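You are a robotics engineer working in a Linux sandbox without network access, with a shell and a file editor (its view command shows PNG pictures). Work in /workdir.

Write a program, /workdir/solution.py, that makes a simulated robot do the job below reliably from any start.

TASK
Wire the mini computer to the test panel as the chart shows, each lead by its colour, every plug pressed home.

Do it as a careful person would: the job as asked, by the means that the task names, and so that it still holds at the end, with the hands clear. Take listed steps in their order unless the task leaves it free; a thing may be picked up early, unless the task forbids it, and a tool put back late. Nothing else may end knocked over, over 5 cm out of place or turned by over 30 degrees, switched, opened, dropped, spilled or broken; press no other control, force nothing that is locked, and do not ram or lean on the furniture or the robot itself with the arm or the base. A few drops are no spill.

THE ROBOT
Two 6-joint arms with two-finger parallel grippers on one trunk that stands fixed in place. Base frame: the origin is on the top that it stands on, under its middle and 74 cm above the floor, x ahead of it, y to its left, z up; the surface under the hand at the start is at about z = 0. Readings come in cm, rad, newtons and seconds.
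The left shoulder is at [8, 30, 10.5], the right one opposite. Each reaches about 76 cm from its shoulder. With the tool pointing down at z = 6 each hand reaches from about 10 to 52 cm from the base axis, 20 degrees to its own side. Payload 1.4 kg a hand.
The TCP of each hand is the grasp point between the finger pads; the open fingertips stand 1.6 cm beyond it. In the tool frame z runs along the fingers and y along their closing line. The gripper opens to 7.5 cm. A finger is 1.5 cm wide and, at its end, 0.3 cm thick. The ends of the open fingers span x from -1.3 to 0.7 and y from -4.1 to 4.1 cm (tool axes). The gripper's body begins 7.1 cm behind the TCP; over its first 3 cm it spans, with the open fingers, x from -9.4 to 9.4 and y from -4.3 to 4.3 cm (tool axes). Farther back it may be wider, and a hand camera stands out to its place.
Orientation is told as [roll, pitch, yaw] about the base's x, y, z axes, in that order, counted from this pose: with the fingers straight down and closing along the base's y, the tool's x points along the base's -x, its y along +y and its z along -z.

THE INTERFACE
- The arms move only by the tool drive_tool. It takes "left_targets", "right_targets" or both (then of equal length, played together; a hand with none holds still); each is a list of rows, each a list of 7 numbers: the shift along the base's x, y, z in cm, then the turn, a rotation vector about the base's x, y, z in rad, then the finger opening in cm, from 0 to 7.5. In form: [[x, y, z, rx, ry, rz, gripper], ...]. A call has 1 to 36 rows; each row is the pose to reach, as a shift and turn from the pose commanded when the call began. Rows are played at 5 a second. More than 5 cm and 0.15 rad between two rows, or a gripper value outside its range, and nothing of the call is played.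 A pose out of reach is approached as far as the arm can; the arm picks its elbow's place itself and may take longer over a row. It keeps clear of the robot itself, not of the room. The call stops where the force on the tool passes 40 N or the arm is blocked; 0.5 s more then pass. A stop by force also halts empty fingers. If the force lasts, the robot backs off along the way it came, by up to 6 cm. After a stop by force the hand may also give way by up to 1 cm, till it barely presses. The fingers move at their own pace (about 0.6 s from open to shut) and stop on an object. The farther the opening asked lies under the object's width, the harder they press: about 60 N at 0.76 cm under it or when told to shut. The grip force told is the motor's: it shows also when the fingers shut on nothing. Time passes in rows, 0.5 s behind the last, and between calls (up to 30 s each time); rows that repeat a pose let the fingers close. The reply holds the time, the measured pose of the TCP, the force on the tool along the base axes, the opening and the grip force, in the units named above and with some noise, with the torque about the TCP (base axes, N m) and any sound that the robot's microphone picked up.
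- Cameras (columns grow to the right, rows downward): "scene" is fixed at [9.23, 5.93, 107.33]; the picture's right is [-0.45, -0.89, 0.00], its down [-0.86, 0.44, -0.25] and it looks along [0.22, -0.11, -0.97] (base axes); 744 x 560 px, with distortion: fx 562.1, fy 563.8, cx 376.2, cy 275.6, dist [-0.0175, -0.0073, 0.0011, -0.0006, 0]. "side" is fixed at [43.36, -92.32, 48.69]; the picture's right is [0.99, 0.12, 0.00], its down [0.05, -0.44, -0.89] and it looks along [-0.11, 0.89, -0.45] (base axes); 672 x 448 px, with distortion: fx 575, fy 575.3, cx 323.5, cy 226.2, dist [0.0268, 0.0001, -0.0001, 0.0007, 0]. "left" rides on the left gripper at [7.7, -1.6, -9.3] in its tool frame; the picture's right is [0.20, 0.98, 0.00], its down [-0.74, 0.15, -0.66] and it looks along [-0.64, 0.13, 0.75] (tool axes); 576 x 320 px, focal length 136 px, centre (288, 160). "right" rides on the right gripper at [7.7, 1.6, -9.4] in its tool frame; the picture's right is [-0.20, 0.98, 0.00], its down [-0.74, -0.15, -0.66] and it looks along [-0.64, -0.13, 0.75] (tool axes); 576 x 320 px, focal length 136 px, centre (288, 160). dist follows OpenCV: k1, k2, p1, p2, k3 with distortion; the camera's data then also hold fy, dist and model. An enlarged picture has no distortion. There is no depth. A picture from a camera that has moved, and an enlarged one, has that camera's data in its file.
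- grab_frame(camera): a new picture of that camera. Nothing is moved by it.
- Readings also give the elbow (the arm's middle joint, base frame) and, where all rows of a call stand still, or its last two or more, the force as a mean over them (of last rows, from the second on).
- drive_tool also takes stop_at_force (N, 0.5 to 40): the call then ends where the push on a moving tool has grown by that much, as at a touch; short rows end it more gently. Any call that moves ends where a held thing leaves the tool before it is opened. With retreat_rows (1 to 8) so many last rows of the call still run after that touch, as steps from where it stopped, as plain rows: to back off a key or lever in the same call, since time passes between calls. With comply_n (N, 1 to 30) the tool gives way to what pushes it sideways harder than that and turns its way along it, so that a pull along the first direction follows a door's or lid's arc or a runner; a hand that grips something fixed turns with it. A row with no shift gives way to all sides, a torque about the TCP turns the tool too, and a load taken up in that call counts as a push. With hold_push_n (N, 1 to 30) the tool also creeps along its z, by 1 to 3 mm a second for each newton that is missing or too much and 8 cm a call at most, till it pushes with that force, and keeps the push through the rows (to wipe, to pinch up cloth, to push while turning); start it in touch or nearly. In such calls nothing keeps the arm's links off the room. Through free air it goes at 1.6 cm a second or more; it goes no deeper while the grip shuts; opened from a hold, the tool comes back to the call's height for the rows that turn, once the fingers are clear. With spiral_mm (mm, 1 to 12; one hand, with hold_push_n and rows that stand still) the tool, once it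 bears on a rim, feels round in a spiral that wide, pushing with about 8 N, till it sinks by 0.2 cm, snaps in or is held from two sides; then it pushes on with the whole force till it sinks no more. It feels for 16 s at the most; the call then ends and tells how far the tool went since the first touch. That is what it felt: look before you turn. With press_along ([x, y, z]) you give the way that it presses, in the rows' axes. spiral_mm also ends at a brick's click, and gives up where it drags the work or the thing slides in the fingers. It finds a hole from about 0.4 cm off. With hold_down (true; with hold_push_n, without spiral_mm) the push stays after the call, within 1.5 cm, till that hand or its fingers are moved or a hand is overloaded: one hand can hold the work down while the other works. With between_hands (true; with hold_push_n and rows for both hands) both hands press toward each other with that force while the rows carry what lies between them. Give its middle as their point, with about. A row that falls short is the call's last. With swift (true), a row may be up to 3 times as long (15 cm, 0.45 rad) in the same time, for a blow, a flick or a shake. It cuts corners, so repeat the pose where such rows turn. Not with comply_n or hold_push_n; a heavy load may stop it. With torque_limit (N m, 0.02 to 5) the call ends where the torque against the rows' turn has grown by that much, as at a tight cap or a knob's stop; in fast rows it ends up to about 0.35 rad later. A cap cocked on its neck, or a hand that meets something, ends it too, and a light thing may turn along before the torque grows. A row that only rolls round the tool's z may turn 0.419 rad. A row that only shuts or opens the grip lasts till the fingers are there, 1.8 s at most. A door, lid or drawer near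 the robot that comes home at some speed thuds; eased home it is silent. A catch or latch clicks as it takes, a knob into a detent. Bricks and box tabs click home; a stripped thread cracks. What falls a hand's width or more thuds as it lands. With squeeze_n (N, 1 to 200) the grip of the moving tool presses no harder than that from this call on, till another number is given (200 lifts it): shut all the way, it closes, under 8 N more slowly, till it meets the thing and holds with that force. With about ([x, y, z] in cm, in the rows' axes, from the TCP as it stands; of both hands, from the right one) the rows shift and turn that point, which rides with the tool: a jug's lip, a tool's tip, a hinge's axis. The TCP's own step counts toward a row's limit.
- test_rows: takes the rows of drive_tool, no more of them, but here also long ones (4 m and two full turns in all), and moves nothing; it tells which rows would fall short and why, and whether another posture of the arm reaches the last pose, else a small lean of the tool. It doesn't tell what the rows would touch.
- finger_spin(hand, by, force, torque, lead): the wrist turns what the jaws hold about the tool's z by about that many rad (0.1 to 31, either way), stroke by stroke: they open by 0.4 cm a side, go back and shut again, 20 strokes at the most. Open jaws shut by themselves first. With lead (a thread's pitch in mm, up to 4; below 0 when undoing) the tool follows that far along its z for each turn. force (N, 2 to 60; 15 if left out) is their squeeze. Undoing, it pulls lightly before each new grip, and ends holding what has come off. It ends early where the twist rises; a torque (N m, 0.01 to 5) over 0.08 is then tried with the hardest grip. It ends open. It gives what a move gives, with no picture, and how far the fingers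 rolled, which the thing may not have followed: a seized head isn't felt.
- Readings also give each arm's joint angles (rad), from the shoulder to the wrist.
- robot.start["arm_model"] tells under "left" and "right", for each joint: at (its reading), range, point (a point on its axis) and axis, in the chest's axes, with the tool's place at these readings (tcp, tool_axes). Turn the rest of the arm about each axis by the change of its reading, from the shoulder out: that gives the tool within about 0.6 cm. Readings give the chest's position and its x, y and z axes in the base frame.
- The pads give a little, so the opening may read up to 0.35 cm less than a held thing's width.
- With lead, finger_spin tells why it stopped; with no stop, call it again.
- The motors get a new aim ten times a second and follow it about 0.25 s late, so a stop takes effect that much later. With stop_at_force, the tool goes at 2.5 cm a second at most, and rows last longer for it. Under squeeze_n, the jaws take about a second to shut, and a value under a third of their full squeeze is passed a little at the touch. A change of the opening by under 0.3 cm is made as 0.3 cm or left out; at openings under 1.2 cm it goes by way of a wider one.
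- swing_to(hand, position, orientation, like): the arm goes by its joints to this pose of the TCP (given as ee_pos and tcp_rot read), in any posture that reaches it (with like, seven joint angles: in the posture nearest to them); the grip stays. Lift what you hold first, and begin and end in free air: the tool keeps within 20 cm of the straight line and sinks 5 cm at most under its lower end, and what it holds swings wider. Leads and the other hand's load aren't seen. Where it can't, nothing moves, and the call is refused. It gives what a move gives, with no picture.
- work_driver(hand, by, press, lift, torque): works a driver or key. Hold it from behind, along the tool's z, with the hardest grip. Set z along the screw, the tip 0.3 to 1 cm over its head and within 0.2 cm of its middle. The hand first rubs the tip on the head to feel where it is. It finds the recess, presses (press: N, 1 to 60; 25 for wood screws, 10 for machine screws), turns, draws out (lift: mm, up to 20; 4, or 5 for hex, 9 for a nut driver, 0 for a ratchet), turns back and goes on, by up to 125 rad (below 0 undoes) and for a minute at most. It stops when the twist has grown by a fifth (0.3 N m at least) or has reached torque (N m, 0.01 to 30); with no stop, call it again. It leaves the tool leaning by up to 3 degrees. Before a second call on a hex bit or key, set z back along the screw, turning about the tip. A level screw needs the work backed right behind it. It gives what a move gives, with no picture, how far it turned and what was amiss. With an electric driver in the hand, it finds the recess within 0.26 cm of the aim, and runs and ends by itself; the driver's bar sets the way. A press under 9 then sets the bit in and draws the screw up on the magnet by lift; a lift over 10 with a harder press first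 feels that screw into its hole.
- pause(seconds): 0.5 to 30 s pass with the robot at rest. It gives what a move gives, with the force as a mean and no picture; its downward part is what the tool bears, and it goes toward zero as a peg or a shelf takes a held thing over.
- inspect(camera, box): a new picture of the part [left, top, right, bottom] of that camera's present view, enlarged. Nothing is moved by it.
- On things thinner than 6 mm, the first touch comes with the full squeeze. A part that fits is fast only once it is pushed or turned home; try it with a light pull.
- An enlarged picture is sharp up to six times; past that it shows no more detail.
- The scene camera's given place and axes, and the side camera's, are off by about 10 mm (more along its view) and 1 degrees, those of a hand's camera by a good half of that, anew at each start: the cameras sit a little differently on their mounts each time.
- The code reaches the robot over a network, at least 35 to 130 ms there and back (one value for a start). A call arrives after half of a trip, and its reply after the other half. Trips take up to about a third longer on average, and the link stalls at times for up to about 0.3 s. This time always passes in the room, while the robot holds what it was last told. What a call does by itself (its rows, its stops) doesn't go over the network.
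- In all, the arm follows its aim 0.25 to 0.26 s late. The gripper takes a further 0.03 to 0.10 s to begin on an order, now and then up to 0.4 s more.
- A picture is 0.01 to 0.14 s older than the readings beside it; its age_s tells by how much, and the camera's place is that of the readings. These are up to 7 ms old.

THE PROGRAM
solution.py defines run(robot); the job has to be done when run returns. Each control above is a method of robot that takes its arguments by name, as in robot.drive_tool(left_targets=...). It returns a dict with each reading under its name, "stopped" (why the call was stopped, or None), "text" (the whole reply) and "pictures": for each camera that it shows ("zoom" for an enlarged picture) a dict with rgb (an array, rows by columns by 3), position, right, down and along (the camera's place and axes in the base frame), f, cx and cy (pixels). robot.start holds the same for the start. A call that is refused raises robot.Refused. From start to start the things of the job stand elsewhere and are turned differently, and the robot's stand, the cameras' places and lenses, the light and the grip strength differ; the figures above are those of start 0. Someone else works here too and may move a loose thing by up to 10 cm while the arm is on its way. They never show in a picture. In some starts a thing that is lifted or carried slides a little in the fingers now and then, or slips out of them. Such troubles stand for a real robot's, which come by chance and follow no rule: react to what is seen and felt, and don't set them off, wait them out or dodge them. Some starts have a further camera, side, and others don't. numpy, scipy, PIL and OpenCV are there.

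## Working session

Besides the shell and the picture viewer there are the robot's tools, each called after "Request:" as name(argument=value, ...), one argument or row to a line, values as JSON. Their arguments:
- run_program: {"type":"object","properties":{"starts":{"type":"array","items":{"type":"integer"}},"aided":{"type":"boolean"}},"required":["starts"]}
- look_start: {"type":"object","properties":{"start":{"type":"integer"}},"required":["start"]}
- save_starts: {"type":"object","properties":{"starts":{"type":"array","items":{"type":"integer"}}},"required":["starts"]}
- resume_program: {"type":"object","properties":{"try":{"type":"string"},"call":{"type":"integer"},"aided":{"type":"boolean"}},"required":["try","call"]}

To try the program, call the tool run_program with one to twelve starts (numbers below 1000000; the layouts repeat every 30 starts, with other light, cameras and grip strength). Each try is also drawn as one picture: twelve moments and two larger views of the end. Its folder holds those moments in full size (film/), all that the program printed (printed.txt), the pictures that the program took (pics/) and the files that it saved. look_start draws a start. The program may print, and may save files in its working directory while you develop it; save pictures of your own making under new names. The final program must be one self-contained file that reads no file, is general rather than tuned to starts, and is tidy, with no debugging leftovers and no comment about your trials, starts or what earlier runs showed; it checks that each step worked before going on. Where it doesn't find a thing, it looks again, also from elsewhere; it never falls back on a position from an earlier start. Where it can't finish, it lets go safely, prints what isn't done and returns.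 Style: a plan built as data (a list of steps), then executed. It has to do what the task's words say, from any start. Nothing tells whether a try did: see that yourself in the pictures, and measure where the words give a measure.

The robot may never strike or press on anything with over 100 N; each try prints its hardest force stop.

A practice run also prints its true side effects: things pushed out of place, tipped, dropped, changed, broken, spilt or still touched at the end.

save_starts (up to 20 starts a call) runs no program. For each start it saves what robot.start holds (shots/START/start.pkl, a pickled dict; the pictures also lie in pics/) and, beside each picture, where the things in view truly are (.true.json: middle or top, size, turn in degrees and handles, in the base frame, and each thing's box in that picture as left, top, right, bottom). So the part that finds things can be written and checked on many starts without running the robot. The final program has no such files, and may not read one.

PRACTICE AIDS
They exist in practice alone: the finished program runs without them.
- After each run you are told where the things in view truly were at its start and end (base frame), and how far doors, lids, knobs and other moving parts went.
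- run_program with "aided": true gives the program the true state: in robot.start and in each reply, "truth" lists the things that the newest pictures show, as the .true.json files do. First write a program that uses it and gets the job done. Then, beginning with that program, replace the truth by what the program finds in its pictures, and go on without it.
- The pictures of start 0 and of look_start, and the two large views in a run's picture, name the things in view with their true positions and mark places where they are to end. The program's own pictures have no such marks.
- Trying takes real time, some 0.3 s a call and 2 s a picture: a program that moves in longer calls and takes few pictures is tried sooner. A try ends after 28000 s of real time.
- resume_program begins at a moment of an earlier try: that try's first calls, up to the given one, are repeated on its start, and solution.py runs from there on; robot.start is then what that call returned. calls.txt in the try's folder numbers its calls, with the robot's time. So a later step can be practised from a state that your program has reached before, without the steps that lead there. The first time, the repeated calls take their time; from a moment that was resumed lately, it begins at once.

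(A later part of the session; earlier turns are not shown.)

View /workdir/v/charts.png

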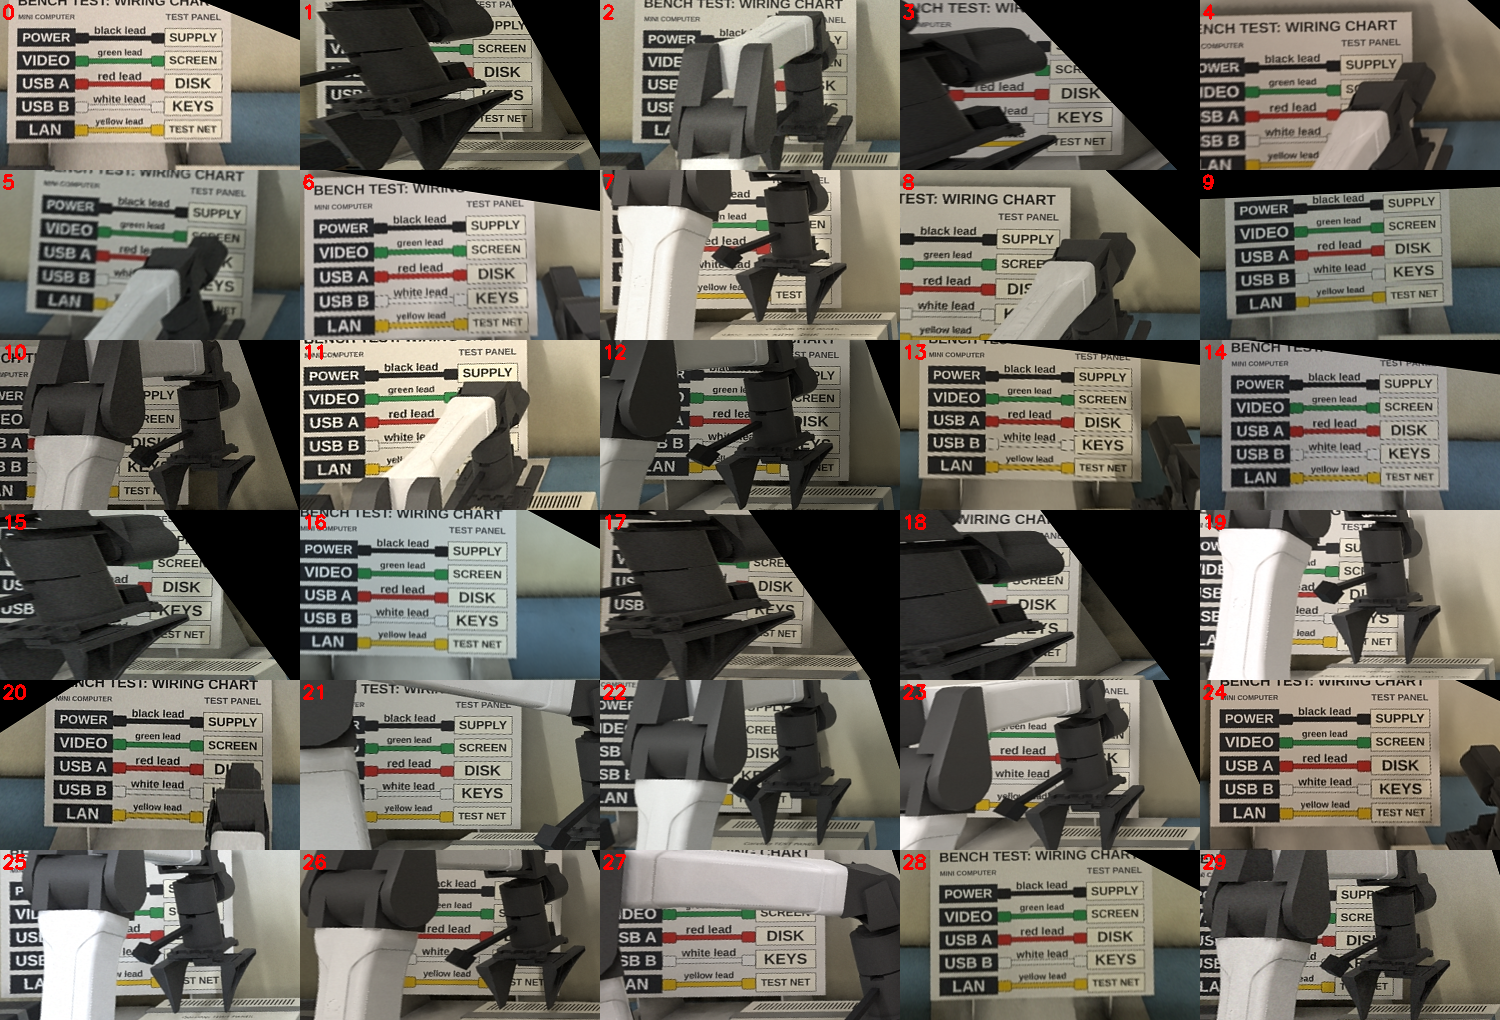

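Request:
run_program(
  starts=[226,227,228,229,230,236,231,214,239,218,232,211],
)

```text
start 226: the program ran to its end; ended at 869 s after 520 calls; force stops 0; side effects: none; picture: runs/056_start226/film.png
truly, at the start (base frame, cm): black test lead middle [15.4, -12.4, 0.3]; black lead plug middle [13.0, 19.7, 0.6], turned 5.0 degrees; black lead plug middle [18.6, -44.6, 0.6], turned -175.0 degrees; green test lead middle [33.6, -0.4, 0.3]; green lead plug middle [31.0, 31.6, 0.6], turned 4.0 degrees; green lead plug middle [38.0, -32.4, 0.6], turned -174.0 degrees; red test lead middle [17.7, 1.5, 0.3]; red lead plug middle [20.5, 32.9, 0.5], turned -8.0 degrees; red lead plug middle [12.8, -28.4, 0.5], turned -166.0 degrees; white test lead middle [33.8, -14.4, 0.2]; white lead plug middle [36.8, 17.7, 0.5], turned 0.0 degrees; white lead plug middle [31.3, -46.7, 0.5], turned 176.0 degrees; yellow test lead middle [25.5, -8.1, 0.3]; yellow lead plug middle [23.8, 24.3, 0.6], turned 3.0 degrees; yellow lead plug middle [27.2, -40.6, 0.6], turned -177.0 degrees; spacer middle [20.8, -52.3, 1.7], turned -90.0 degrees
truly, at the end (base frame, cm): black test lead middle [26.7, 1.3, 1.9]; black lead plug middle [38.9, 23.0, 4.5], turned 159.0 degrees; black lead plug middle [38.9, -20.0, 4.6], turned -60.0 degrees; green test lead middle [27.4, -0.7, 1.6]; green lead plug middle [38.9, 19.0, 4.5], turned -90.0 degrees; green lead plug middle [38.9, -24.0, 4.6], turned -90.0 degrees; red test lead middle [27.4, -8.4, 2.2]; red lead plug middle [39.0, 15.0, 4.5], turned -90.0 degrees; red lead plug middle [39.0, -32.0, 4.6], turned -91.0 degrees; white test lead middle [27.1, -8.4, 1.6]; white lead plug middle [39.0, 11.0, 4.6],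 turned -90.0 degrees; white lead plug middle [39.0, -28.0, 4.6], turned -90.0 degrees; yellow test lead middle [26.3, -13.6, 1.5]; yellow lead plug middle [39.0, 7.0, 4.6], turned -90.0 degrees; yellow lead plug middle [39.0, -36.0, 4.6], turned -90.0 degrees; thumb nut middle [25.2, -52.3, 1.6], turned 180.0 degrees
All ten plugs are home.

start 227: the program ran to its end; ended at 682 s after 387 calls; force stops 2, the hardest at 40 N; side effects: none; picture: runs/056_start227/film.png
truly, at the start (base frame, cm): black test lead middle [35.3, 5.7, 0.3]; black lead plug middle [31.7, 37.5, 0.6], turned 7.0 degrees; black lead plug middle [38.6, -26.3, 0.6], turned -174.0 degrees; green test lead middle [29.5, -4.3, 0.3]; green lead plug middle [29.0, 28.0, 0.6], turned 10.0 degrees; green lead plug middle [27.2, -36.5, 0.6], turned 175.0 degrees; red test lead middle [22.1, 5.4, 0.3]; red lead plug middle [27.4, 37.2, 0.5], turned -9.0 degrees; red lead plug middle [16.2, -26.1, 0.5], turned 178.0 degrees; white test lead middle [33.6, -11.9, 0.3]; white lead plug middle [36.6, 20.2, 0.5], turned -4.0 degrees; white lead plug middle [31.2, -44.3, 0.5], turned 176.0 degrees; yellow test lead middle [18.6, -7.3, 0.3]; yellow lead plug middle [15.3, 24.7, 0.6], turned 5.0 degrees; yellow lead plug middle [20.9, -39.4, 0.6], turned 171.0 degrees; thumb nut middle [25.2, -52.3, 1.6], turned 180.0 degrees
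truly, at the end (base frame, cm): black test lead middle [27.0, 1.8, 1.4]; black lead plug middle [38.9, 23.0, 4.5], turned -90.0 degrees; black lead plug middle [38.9, -20.0, 4.6], turned -90.0 degrees; green test lead middle [27.3, -1.5, 1.3]; green lead plug middle [38.9, 19.0, 4.5], turned -90.0 degrees; green lead plug middle [38.9, -24.0, 4.5], turned -90.0 degrees; red test lead middle [27.1, -8.5, 2.1]; red lead plug middle [39.0, 15.0, 4.6], turned -90.0 degrees; red lead plug middle [39.0, -32.0, 4.6], turned -91.0 degrees; white test lead middle [26.6, -8.8, 1.6]; white lead plug middle [39.0, 11.0, 4.6], turned -90.0 degrees; white lead plug middle [39.0, -28.0, 4.6], turned -90.0 degrees; yellow test lead middle [26.0, -14.7, 1.8]; yellow lead plug middle [39.1, 7.0, 4.6], turned -90.0 degrees; yellow lead plug middle [39.1, -36.0, 4.6], turned -90.0 degrees; thumb nut middle [25.2, -52.3, 1.6], turned 180.0 degrees
All ten plugs are home.

start 228: the program ran to its end; ended at 796 s after 469 calls; force stops 0; side effects: none; picture: runs/056_start228/film.png
truly, at the start (base frame, cm): black test lead middle [25.9, 8.8, 0.3]; black lead plug middle [25.4, 41.1, 0.6], turned 1.0 degrees; black lead plug middle [26.6, -23.6, 0.6], turned -179.0 degrees; green test lead middle [39.4, 7.3, 0.3]; green lead plug middle [40.3, 39.7, 0.6], turned -2.0 degrees; green lead plug middle [38.6, -25.0, 0.6], turned 178.0 degrees; red test lead middle [14.5, -1.9, 0.2]; red lead plug middle [13.1, 30.5, 0.5], turned 2.0 degrees; red lead plug middle [15.9, -34.3, 0.5], turned -178.0 degrees; white test lead middle [30.1, -5.8, 0.2]; white lead plug middle [29.5, 26.6, 0.5], turned 1.0 degrees; white lead plug middle [30.9, -38.3, 0.5], turned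 -179.0 degrees; yellow test lead middle [22.3, -1.6, 0.3]; yellow lead plug middle [22.6, 30.9, 0.6], turned -1.0 degrees; yellow lead plug middle [22.0, -34.1, 0.6], turned 179.0 degrees; new mainboard middle [39.5, -56.5, 4.2], turned -90.0 degrees
truly, at the end (base frame, cm): black test lead middle [26.4, 6.5, 1.6]; black lead plug middle [38.9, -15.0, 4.5], turned -90.0 degrees; green test lead middle [27.1, 2.4, 1.6]; green lead plug middle [38.9, 24.0, 4.6], turned -90.0 degrees; green lead plug middle [38.9, -19.0, 4.6], turned -90.0 degrees; red test lead middle [27.1, -3.9, 2.2]; red lead plug middle [39.0, 20.0, 4.5], turned -90.0 degrees; red lead plug middle [39.0, -27.0, 4.6], turned -91.0 degrees; white test lead middle [27.1, -4.5, 1.5]; white lead plug middle [39.0, 16.0, 4.6], turned -90.0 degrees; white lead plug middle [39.0, -23.0, 4.6], turned -89.0 degrees; yellow test lead middle [26.1, -8.7, 1.7]; yellow lead plug middle [39.1, 12.0, 4.6], turned -90.0 degrees; yellow lead plug middle [39.1, -31.0, 4.6], turned -90.0 degrees; thumb nut middle [25.2, -47.3, 1.6], turned 180.0 degrees; spacer middle [20.8, -47.3, 1.7], turned -90.0 degrees
The right hand was to plug the red lead into DISK, but: the fingers did not close on the lead alone
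All ten plugs are home.

start 229: the program ran to its end; ended at 1111 s after 641 calls; force stops 2, the hardest at 40 N; side effects: none; picture: runs/056_start229/film.png
truly, at the start (base frame, cm): black test lead middle [33.7, 6.8, 0.3]; black lead plug middle [33.5, 39.1, 0.6], turned 1.0 degrees; black lead plug middle [34.4, -25.6, 0.6], turned -180.0 degrees; green test lead middle [35.3, -3.0, 0.3]; green lead plug middle [35.8, 28.5, 0.6], turned 9.0 degrees; green lead plug middle [31.6, -34.5, 0.6], turned 176.0 degrees; red test lead middle [13.9, -5.2, 0.2]; red lead plug middle [13.5, 27.3, 0.5], turned 1.0 degrees; red lead plug middle [14.4, -37.6, 0.5], turned -179.0 degrees; white test lead middle [28.8, -12.4, 0.2]; white lead plug middle [28.5, 20.0, 0.5], turned 1.0 degrees; white lead plug middle [29.2, -44.9, 0.5], turned -179.0 degrees; yellow test lead middle [23.3, -4.7, 0.3]; yellow lead plug middle [20.9, 27.7, 0.6], turned 4.0 degrees; yellow lead plug middle [25.7, -37.2, 0.6], turned -176.0 degrees; thumb nut middle [25.2, -52.3, 1.6], turned 180.0 degrees
truly, at the end (base frame, cm): black test lead middle [27.5, -0.4, 1.5]; black lead plug middle [38.9, 23.0, 4.6], turned -90.0 degrees; black lead plug middle [38.9, -20.0, 4.5], turned -90.0 degrees; green test lead middle [27.6, -2.9, 1.6]; green lead plug middle [38.9, 19.0, 4.5], turned -90.0 degrees; green lead plug middle [38.9, -24.0, 4.6], turned -89.0 degrees; red test lead middle [27.4, -9.6, 1.9]; red lead plug middle [39.0, 15.0, 4.6], turned -89.0 degrees; red lead plug middle [39.0, -32.0, 4.6], turned -90.0 degrees; white test lead middle [28.0, -9.8, 1.7]; white lead plug middle [39.0, 11.0, 4.6], turned -90.0 degrees; white lead plug middle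 [39.0, -28.0, 4.6], turned -89.0 degrees; yellow test lead middle [26.2, -14.1, 1.5]; yellow lead plug middle [39.1, 7.0, 4.6], turned -90.0 degrees; yellow lead plug middle [39.0, -36.0, 4.5], turned -90.0 degrees; thumb nut middle [25.2, -52.3, 1.6], turned 180.0 degrees
The left hand was to make room at the black plug, but: the fingers did not close on the lead alone
The left hand was to make room at the black plug, but: the fingers do not get down beside the lead
All ten plugs are home.

start 230: the program ran to its end; ended at 2059 s after 1208 calls; force stops 2, the hardest at 48 N; side effects: none; picture: runs/056_start230/film.png
truly, at the start (base frame, cm): black test lead middle [20.1, -8.6, 0.3]; black lead plug middle [14.1, 23.2, 0.6], turned 11.0 degrees; black lead plug middle [26.1, -40.4, 0.6], turned -169.0 degrees; green test lead middle [34.1, -10.4, 0.3]; green lead plug middle [33.5, 22.0, 0.6], turned 1.0 degrees; green lead plug middle [34.9, -42.7, 0.6], turned -178.0 degrees; red test lead middle [13.5, -18.2, 0.2]; red lead plug middle [11.2, 14.2, 0.5], turned 4.0 degrees; red lead plug middle [15.8, -50.6, 0.5], turned -176.0 degrees; white test lead middle [38.8, -18.1, 0.2]; white lead plug middle [39.2, 14.3, 0.5], turned -1.0 degrees; white lead plug middle [38.5, -50.6, 0.5], turned 179.0 degrees; yellow test lead middle [36.2, -1.7, 0.3]; yellow lead plug middle [34.9, 30.7, 0.6], turned 3.0 degrees; yellow lead plug middle [36.2, -34.2, 0.6], turned 177.0 degrees; wiring chart middle [62.1, -13.9, 17.9], turned -90.0 degrees
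truly, at the end (base frame, cm): black test lead middle [26.4, -5.0, 1.8]; black lead plug middle [38.8, 17.9, 4.7], turned -88.0 degrees; black lead plug middle [38.9, -25.0, 4.6], turned -89.0 degrees; green test lead middle [32.2, -12.1, 2.1]; green lead plug middle [38.9, 14.0, 4.6], turned -90.0 degrees; green lead plug middle [38.8, -28.8, 4.5], turned -95.0 degrees; red test lead middle [26.9, -11.8, 1.8]; red lead plug middle [39.0, 10.0, 4.6], turned -89.0 degrees; red lead plug middle [38.7, -36.6, 4.4], turned -100.0 degrees; white test lead middle [30.3, -13.6, 1.6]; white lead plug middle [39.0, 6.0, 4.6], turned -90.0 degrees; white lead plug middle [39.0, -33.1, 4.6], turned -88.0 degrees; yellow test lead middle [23.1, -7.6, 2.0]; yellow lead plug middle [39.1, 2.0, 4.6], turned -90.0 degrees; yellow lead plug middle [24.6, -9.1, 0.8], turned 26.0 degrees; thumb nut middle [25.2, -57.3, 1.6], turned 180.0 degrees
The right hand was to plug the yellow lead into TEST NET, but: the lead is not where it was
The right hand was to plug the yellow lead into TEST NET, but: another cord hangs over the plug
The right hand was to plug the yellow lead into TEST NET, but: something holds the hand up
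The right hand was to plug the white lead into KEYS, but: the lead is not where it was
The right hand was to plug the yellow lead into TEST NET, but: stopped in row 11 (right hand): the force on the tool passed its limit at 48 N (the readings are from after the stop); the commanded pose is now the measured one
The right hand was to plug the yellow lead into TEST NET, but: the lead is not where it was
The right hand was to plug the red lead into DISK, but: the plug does not go in
The right hand was to plug the yellow lead into TEST NET, but: another cord lies along it
The left hand was to plug the white lead into USB B, but: the fingers did not close on the lead alone
The left hand was to plug the white lead into USB B, but: the lead is not where it was
The left hand was to make room at the yellow plug, but: something holds the hand up
The left hand was to make room at the yellow plug, but: another cord lies along it
The right hand was to press the red plug home, but: the fingers did not close on the plug
Not done: the yellow lead is not home in TEST NET

start 236: the program ran to its end; ended at 1738 s after 1078 calls; force stops 1, the hardest at 40 N; side effects: none; picture: runs/056_start236/film.png
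truly, at the start (base frame, cm): black test lead middle [32.0, 3.4, 0.3]; black lead plug middle [31.7, 35.7, 0.6], turned 1.0 degrees; black lead plug middle [32.3, -29.0, 0.6], turned -179.0 degrees; green test lead middle [25.9, 1.6, 0.3]; green lead plug middle [24.2, 33.5, 0.6], turned 1.0 degrees; green lead plug middle [27.5, -30.5, 0.6], turned -176.0 degrees; red test lead middle [15.8, 6.2, 0.3]; white test lead middle [24.0, -9.6, 0.2]; white lead plug middle [26.0, 22.6, 0.5], turned -3.0 degrees; white lead plug middle [22.4, -42.0, 0.5], turned 177.0 degrees; yellow test lead middle [13.5, -11.7, 0.3]; yellow lead plug middle [16.0, 20.0, 0.6], turned -7.0 degrees; yellow lead plug middle [13.8, -43.9, 0.6], turned 178.0 degrees; wiring chart middle [56.5, -7.0, 17.9], turned -90.0 degrees; new mainboard middle [34.5, -61.5, 4.2], turned -90.0 degrees; thumb nut middle [20.2, -52.3, 1.6], turned 180.0 degrees
truly, at the end (base frame, cm): black test lead middle [22.3, 1.4, 1.6]; black lead plug middle [33.9, 23.0, 4.5], turned -90.0 degrees; black lead plug middle [33.9, -20.0, 4.5], turned -90.0 degrees; green test lead middle [22.6, -0.7, 1.6]; green lead plug middle [33.9, 19.0, 4.6], turned -91.0 degrees; green lead plug middle [33.9, -24.0, 4.5], turned -90.0 degrees; red test lead middle [22.6, -9.5, 2.2]; red lead plug middle [34.0, 15.0, 4.6], turned -89.0 degrees; red lead plug middle [33.9, -31.9, 4.6], turned -93.0 degrees; white test lead middle [21.9, -9.6, 1.6]; white lead plug middle [34.0, 11.0, 4.5], turned -91.0 degrees; white lead plug middle [34.0, -27.9, 4.6], turned -91.0 degrees; yellow test lead middle [18.5, 1.2, 2.2]; yellow lead plug middle [34.0, 7.1, 4.6], turned 89.0 degrees; yellow lead plug middle [23.2, -7.6, 0.9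], turned 102.0 degrees; thumb nut middle [20.2, -52.3, 1.6], turned 180.0 degrees
The left hand was to plug the yellow lead into LAN, but: another cord hangs over the plug
The left hand was to plug the yellow lead into LAN, but: another cord hangs over the plug
The left hand was to plug the yellow lead into LAN, but: another cord lies along it
The left hand was to plug the yellow lead into LAN, but: a plug came out of its socket
The left hand was to plug the yellow lead into LAN, but: another cord lies along it
The right hand was to plug the yellow lead into TEST NET, but: the lead is out of reach there
The right hand was to plug the yellow lead into TEST NET, but: the lead is out of reach there
The right hand was to plug the yellow lead into TEST NET, but: the lead is not where it was
The right hand was to plug the yellow lead into TEST NET, but: the lead is not where it was
The right hand was to plug the yellow lead into TEST NET, but: another cord lies along it
The right hand was to plug the yellow lead into TEST NET, but: the lead is not where it was
The right hand was to plug the yellow lead into TEST NET, but: the lead is not where it was
The right hand was to plug the yellow lead into TEST NET, but: the lead is not where it was
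The right hand was to plug the yellow lead into TEST NET, but: the lead is out of reach there
The right hand was to plug the yellow lead into TEST NET, but: another cord lies along it
The right hand was to plug the yellow lead into TEST NET, but: another cord lies along it
Not done: the yellow lead is not home in TEST NET

start 231: the program ran to its end; ended at 880 s after 538 calls; force stops 1, the hardest at 40 N; side effects: none; picture: runs/056_start231/film.png
truly, at the start (base frame, cm): black test lead middle [18.4, -5.8, 0.3]; black lead plug middle [26.4, 25.4, 0.6], turned -12.0 degrees; black lead plug middle [13.0, -37.5, 0.6], turned 172.0 degrees; green test lead middle [33.9, -2.0, 0.3]; green lead plug middle [31.9, 29.8, 0.6], turned -1.0 degrees; green lead plug middle [33.4, -33.9, 0.6], turned -180.0 degrees; red test lead middle [20.4, -1.3, 0.4]; red lead plug middle [22.6, 30.7, 0.5], turned -4.0 degrees; red lead plug middle [17.8, -33.2, 0.5], turned 174.0 degrees; white test lead middle [31.1, -12.6, 0.3]; white lead plug middle [35.4, 19.2, 0.5], turned -8.0 degrees; white lead plug middle [28.0, -44.8, 0.5], turned 174.0 degrees; yellow test lead middle [20.6, -9.5, 0.4]; yellow lead plug middle [21.3, 22.6, 0.6], turned -1.0 degrees; yellow lead plug middle [19.7, -41.7, 0.6], turned 177.0 degrees; spacer middle [20.8, -52.3, 1.7], turned -90.0 degrees
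truly, at the end (base frame, cm): black test lead middle [27.1, -1.2, 2.0]; black lead plug middle [38.9, 23.0, 4.5], turned -179.0 degrees; black lead plug middle [38.9, -20.0, 4.6], turned -89.0 degrees; green test lead middle [26.8, -2.5, 1.4]; green lead plug middle [38.9, 19.0, 4.5], turned -90.0 degrees; green lead plug middle [38.9, -24.0, 4.5], turned -90.0 degrees; red test lead middle [27.4, -8.2, 2.1]; red lead plug middle [39.0, 15.0, 4.6], turned -90.0 degrees; red lead plug middle [39.0, -32.0, 4.6], turned -91.0 degrees; white test lead middle [25.9, -10.4, 1.4]; white lead plug middle [39.0, 10.9, 4.5], turned -89.0 degrees; white lead plug middle [39.0, -28.0, 4.6], turned -89.0 degrees; yellow test lead middle [26.0, -14.4, 1.9]; yellow lead plug middle [39.0, 7.0, 4.6], turned -90.0 degrees; yellow lead plug middle [39.1, -36.0, 4.6], turned -90.0 degrees; thumb nut middle [25.2, -52.3, 1.6], turned 180.0 degrees
The right hand was to plug the black lead into SUPPLY, but: the lead is not where it was
The left hand was to plug the red lead into USB A, but: the fingers do not get down beside the lead
All ten plugs are home.

start 214: the program ran to its end; ended at 1065 s after 661 calls; force stops 0; side effects: none; picture: runs/056_start214/film.png
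truly, at the start (base frame, cm): black test lead middle [17.8, -0.1, 0.3]; black lead plug middle [22.4, 31.9, 0.6], turned -9.0 degrees; black lead plug middle [11.9, -32.0, 0.6], turned 166.0 degrees; green test lead middle [30.3, 5.5, 0.3]; green lead plug middle [33.8, 37.2, 0.6], turned -3.0 degrees; green lead plug middle [26.7, -25.9, 0.6], turned 178.0 degrees; red test lead middle [13.4, -6.6, 0.2]; red lead plug middle [12.8, 25.8, 0.5], turned 1.0 degrees; red lead plug middle [14.3, -39.0, 0.5], turned -178.0 degrees; white test lead middle [30.2, -6.4, 0.2]; white lead plug middle [30.0, 25.4, 0.5], turned -10.0 degrees; white lead plug middle [29.7, -38.4, 0.5], turned -179.0 degrees; yellow test lead middle [18.2, -0.1, 0.3]; yellow lead plug middle [16.9, 31.7, 0.6], turned -5.0 degrees; yellow lead plug middle [19.4, -32.0, 0.6], turned -179.0 degrees; new mainboard middle [34.5, -56.5, 4.2], turned -90.0 degrees
truly, at the end (base frame, cm): black test lead middle [21.7, 5.7, 2.1]; black lead plug middle [33.9, 28.0, 4.6], turned -90.0 degrees; black lead plug middle [33.9, -15.0, 4.5], turned -90.0 degrees; green test lead middle [22.3, 4.6, 1.4]; green lead plug middle [33.9, 24.0, 4.5], turned -90.0 degrees; green lead plug middle [33.9, -19.0, 4.6], turned -90.0 degrees; red test lead middle [23.2, -3.2, 2.0]; red lead plug middle [34.0, 20.0, 4.5], turned -90.0 degrees; red lead plug middle [34.0, -26.9, 4.6], turned -90.0 degrees; white test lead middle [22.4, -4.8, 1.4]; white lead plug middle [34.0, 16.0, 4.6], turned -90.0 degrees; white lead plug middle [34.0, -23.0, 4.6], turned -89.0 degrees; yellow test lead middle [22.5, -7.3, 1.6]; yellow lead plug middle [34.0, 12.0, 4.5], turned -91.0 degrees; yellow lead plug middle [34.0, -31.0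, 4.6], turned -91.0 degrees; thumb nut middle [20.2, -47.3, 1.6], turned 180.0 degrees
The right hand was to plug the black lead into SUPPLY, but: another cord lies along it
The right hand was to plug the black lead into SUPPLY, but: something holds the hand up
The right hand was to plug the black lead into SUPPLY, but: the lead is not where it was
The right hand was to plug the black lead into SUPPLY, but: something holds the hand up
The left hand was to plug the black lead into POWER, but: the plug does not go in
The left hand was to plug the black lead into POWER, but: the plug sits askew in the fingers
All ten plugs are home.

start 239: the program ran to its end; ended at 1252 s after 757 calls; force stops 0; side effects: none; picture: runs/056_start239/film.png
truly, at the start (base frame, cm): black test lead middle [39.0, 6.1, 0.3]; black lead plug middle [40.5, 38.3, 0.6], turned -1.0 degrees; black lead plug middle [38.2, -26.2, 0.6], turned 179.0 degrees; green test lead middle [39.9, -2.7, 0.3]; green lead plug middle [41.7, 29.6, 0.8], turned -4.0 degrees; green lead plug middle [38.4, -35.0, 0.6], turned 178.0 degrees; red test lead middle [12.4, -6.7, 0.2]; red lead plug middle [13.0, 25.8, 0.5], turned -1.0 degrees; red lead plug middle [11.9, -39.1, 0.5], turned 179.0 degrees; white test lead middle [34.1, -9.7, 0.2]; white lead plug middle [37.3, 22.6, 0.5], turned -6.0 degrees; white lead plug middle [30.9, -42.0, 0.5], turned 174.0 degrees; yellow test lead middle [26.6, -0.8, 0.3]; yellow lead plug middle [29.9, 31.5, 0.6], turned -6.0 degrees; yellow lead plug middle [23.5, -33.2, 0.6], turned 174.0 degrees; thumb nut middle [25.2, -52.3, 1.6], turned 180.0 degrees
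truly, at the end (base frame, cm): black test lead middle [26.5, 2.4, 1.9]; black lead plug middle [38.9, 23.0, 4.5], turned -90.0 degrees; black lead plug middle [38.9, -20.0, 4.6], turned -90.0 degrees; green test lead middle [27.1, -1.6, 1.7]; green lead plug middle [38.9, 19.0, 4.6], turned -90.0 degrees; green lead plug middle [38.9, -23.9, 4.5], turned -90.0 degrees; red test lead middle [27.2, -8.9, 2.1]; red lead plug middle [39.0, 14.9, 4.5], turned -89.0 degrees; red lead plug middle [39.0, -32.0, 4.6], turned -90.0 degrees; white test lead middle [26.6, -9.7, 1.5]; white lead plug middle [39.0, 11.0, 4.6], turned -90.0 degrees; white lead plug middle [39.0, -28.0, 4.6], turned -89.0 degrees; yellow test lead middle [26.3, -13.5, 1.8]; yellow lead plug middle [39.1, 7.0, 4.6], turned -90.0 degrees; yellow lead plug middle [39.1, -36.0, 4.6], turned -90.0 degrees; thumb nut middle [25.2, -52.3, 1.6], turned 180.0 degrees
The right hand was to make room at the green plug, but: the fingers did not close on the lead alone
The right hand was to make room at the green plug, but: the lead is out of reach there
The right hand was to make room at the green plug, but: the lead is out of reach there
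The right hand was to plug the red lead into DISK, but: the lead is out of reach there
The left hand was to make room at the black plug, but: the fingers do not get down beside the lead
The left hand was to make room at the black plug, but: the fingers do not get down beside the lead
All ten plugs are home.

start 218: the program ran to its end; ended at 964 s after 594 calls; force stops 1, the hardest at 40 N; side effects: none; picture: runs/056_start218/film.png
truly, at the start (base frame, cm): black test lead middle [22.8, 6.6, 0.3]; black lead plug middle [22.8, 38.8, 0.6], turned -2.0 degrees; black lead plug middle [21.0, -25.5, 0.6], turned 168.0 degrees; green test lead middle [29.6, 1.0, 0.3]; green lead plug middle [28.0, 33.4, 0.6], turned 3.0 degrees; green lead plug middle [31.3, -31.3, 0.6], turned -177.0 degrees; red test lead middle [14.7, 10.2, 0.2]; red lead plug middle [16.8, 42.6, 0.5], turned -4.0 degrees; red lead plug middle [12.6, -22.2, 0.5], turned 176.0 degrees; white test lead middle [26.7, -6.2, 0.2]; white lead plug middle [25.4, 26.2, 0.5], turned 2.0 degrees; white lead plug middle [28.1, -38.6, 0.5], turned -178.0 degrees; yellow test lead middle [21.1, -7.3, 0.3]; yellow lead plug middle [19.0, 24.7, 0.6], turned 2.0 degrees; yellow lead plug middle [24.5, -39.3, 0.6], turned -176.0 degrees; new mainboard middle [34.5, -56.5, 4.2], turned -90.0 degrees
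truly, at the end (base frame, cm): black test lead middle [22.4, 5.1, 1.6]; black lead plug middle [33.9, 28.0, 4.5], turned -91.0 degrees; black lead plug middle [33.9, -15.0, 4.6], turned -89.0 degrees; green test lead middle [22.0, 3.8, 1.7]; green lead plug middle [33.9, 24.0, 4.6], turned -90.0 degrees; green lead plug middle [33.9, -19.0, 4.5], turned -89.0 degrees; red test lead middle [22.2, -3.6, 2.0]; red lead plug middle [34.0, 20.0, 4.5], turned -90.0 degrees; red lead plug middle [34.0, -26.9, 4.6], turned -91.0 degrees; white test lead middle [21.9, -3.3, 1.4]; white lead plug middle [34.0, 16.0, 4.6], turned -90.0 degrees; white lead plug middle [34.0, -23.1, 4.6], turned -87.0 degrees; yellow test lead middle [22.3, -8.4, 1.5]; yellow lead plug middle [34.1, 12.0, 4.6], turned -90.0 degrees; yellow lead plug middle [34.1, -31.0, 4.6], turned -90.0 degrees; thumb nut middle [20.2, -47.3, 1.6], turned 180.0 degrees
The right hand was to plug the green lead into SCREEN, but: the lead is out of reach there
The left hand was to make room at the green plug, but: another cord lies along it
All ten plugs are home.

start 232: the program ran to its end; ended at 795 s after 462 calls; force stops 0; side effects: none; picture: runs/056_start232/film.png
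truly, at the start (base frame, cm): black test lead middle [35.3, -7.4, 0.3]; black lead plug middle [34.3, 24.9, 0.6], turned 2.0 degrees; black lead plug middle [36.5, -39.8, 0.6], turned -178.0 degrees; green test lead middle [32.8, 5.8, 0.3]; green lead plug middle [32.3, 38.1, 0.6], turned 1.0 degrees; green lead plug middle [33.3, -26.6, 0.6], turned -179.0 degrees; red test lead middle [14.7, 4.2, 0.2]; red lead plug middle [14.4, 36.7, 0.5], turned 0.0 degrees; red lead plug middle [14.9, -28.2, 0.5], turned -180.0 degrees; white test lead middle [28.5, -5.3, 0.2]; white lead plug middle [28.3, 27.1, 0.5], turned 0.0 degrees; white lead plug middle [28.8, -37.8, 0.5], turned -180.0 degrees; yellow test lead middle [22.2, -8.0, 0.3]; yellow lead plug middle [22.0, 24.5, 0.6], turned 0.0 degrees; yellow lead plug middle [22.5, -40.5, 0.6], turned -180.0 degrees; new mainboard middle [39.5, -56.5, 4.2], turned -90.0 degrees
truly, at the end (base frame, cm): black test lead middle [27.0, 5.6, 1.5]; black lead plug middle [38.9, 28.0, 4.5], turned -90.0 degrees; black lead plug middle [38.9, -15.0, 4.5], turned -90.0 degrees; green test lead middle [27.0, 2.4, 1.6]; green lead plug middle [38.9, 24.0, 4.5], turned -90.0 degrees; green lead plug middle [38.9, -19.0, 4.5], turned -90.0 degrees; red test lead middle [27.0, -3.6, 2.3]; red lead plug middle [39.0, 20.0, 4.5], turned -90.0 degrees; red lead plug middle [39.0, -26.9, 4.6], turned -91.0 degrees; white test lead middle [26.9, -5.0, 1.6]; white lead plug middle [39.0, 16.0, 4.6], turned -90.0 degrees; white lead plug middle [39.0, -23.0, 4.6], turned -90.0 degrees; yellow test lead middle [26.0, -9.7, 1.7]; yellow lead plug middle [39.0, 12.0, 4.5], turned -90.0 degrees; yellow lead plug middle [39.0, -31.0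, 4.6], turned -90.0 degrees; thumb nut middle [25.2, -47.3, 1.6], turned 180.0 degrees
All ten plugs are home.

start 211: the program ran to its end; ended at 838 s after 519 calls; force stops 1, the hardest at 40 N; side effects: none; picture: runs/056_start211/film.png
truly, at the start (base frame, cm): black test lead middle [30.9, 3.7, 0.3]; black lead plug middle [36.8, 35.3, 0.6], turned -7.0 degrees; black lead plug middle [25.9, -27.8, 0.6], turned 173.0 degrees; green test lead middle [30.7, -1.8, 0.3]; green lead plug middle [32.3, 29.7, 0.6], turned 9.0 degrees; green lead plug middle [31.7, -32.8, 0.6], turned -168.0 degrees; red test lead middle [14.3, -4.8, 0.2]; red lead plug middle [16.7, 27.6, 0.5], turned -4.0 degrees; red lead plug middle [11.9, -37.2, 0.5], turned 176.0 degrees; white test lead middle [30.9, -9.3, 0.3]; white lead plug middle [29.7, 21.8, 0.5], turned -20.0 degrees; white lead plug middle [36.7, -40.9, 0.5], turned -176.0 degrees; yellow test lead middle [21.3, -2.6, 0.3]; yellow lead plug middle [22.2, 29.9, 0.6], turned -2.0 degrees; yellow lead plug middle [20.4, -35.1, 0.6], turned 178.0 degrees; thumb nut middle [25.2, -52.3, 1.6], turned 180.0 degrees
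truly, at the end (base frame, cm): black test lead middle [27.3, -0.2, 1.6]; black lead plug middle [38.9, 23.0, 4.5], turned -90.0 degrees; black lead plug middle [38.9, -20.0, 4.5], turned -90.0 degrees; green test lead middle [27.0, -1.3, 1.6]; green lead plug middle [38.9, 19.0, 4.5], turned -90.0 degrees; green lead plug middle [38.9, -23.9, 4.5], turned -91.0 degrees; red test lead middle [27.1, -9.1, 1.9]; red lead plug middle [39.0, 15.0, 4.6], turned -90.0 degrees; red lead plug middle [39.0, -32.0, 4.6], turned -91.0 degrees; white test lead middle [27.4, -7.3, 1.4]; white lead plug middle [39.0, 11.0, 4.6], turned -90.0 degrees; white lead plug middle [39.0, -28.0, 4.6], turned -90.0 degrees; yellow test lead middle [26.5, -13.4, 1.6]; yellow lead plug middle [39.0, 7.0, 4.6], turned -90.0 degrees; yellow lead plug middle [39.0, -36.0, 4.5], turned -92.0 degrees; thumb nut middle [25.2, -52.3, 1.6], turned 180.0 degrees
The right hand was to plug the white lead into KEYS, but: the lead is out of reach there
The left hand was to plug the green lead into VIDEO, but: the plug sits askew in the fingers
All ten plugs are home.
```

```bash
cd /workdir && python3 - <<'EOF'
from PIL import Image
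import glob,os
for n in (228,230,236):
    print(n, sorted(os.listdir(f'runs/056_start{n}/film'))[-3:], len(os.listdir(f'runs/056_start{n}/pics')))
EOF
grep -n -i "pop\|thud" runs/056_start236/calls.txt | head; head -3 runs/056_start236/calls.txt; grep -c . runs/056_start230/calls.txt; for n in $(ls -d runs/055* runs/056*); do grep -c -i "left the\|slip\|thud" $n/calls.txt; done | tr '\n' ' '
```

```text
228 ['09_640s.png', '10_710s.png', '11_796s.png'] 244
230 ['09_1357s.png', '10_1673s.png', '11_2059s.png'] 654
236 ['09_1199s.png', '10_1476s.png', '11_1738s.png'] 626
1 3.8 s drive_tool
2 5.2 s drive_tool
3 5.3 s inspect
1208
0 0 0 0 0 0 0 0 0 0 0 0 0 0 0 0 0 0 0 0 0 0 0 0 
```

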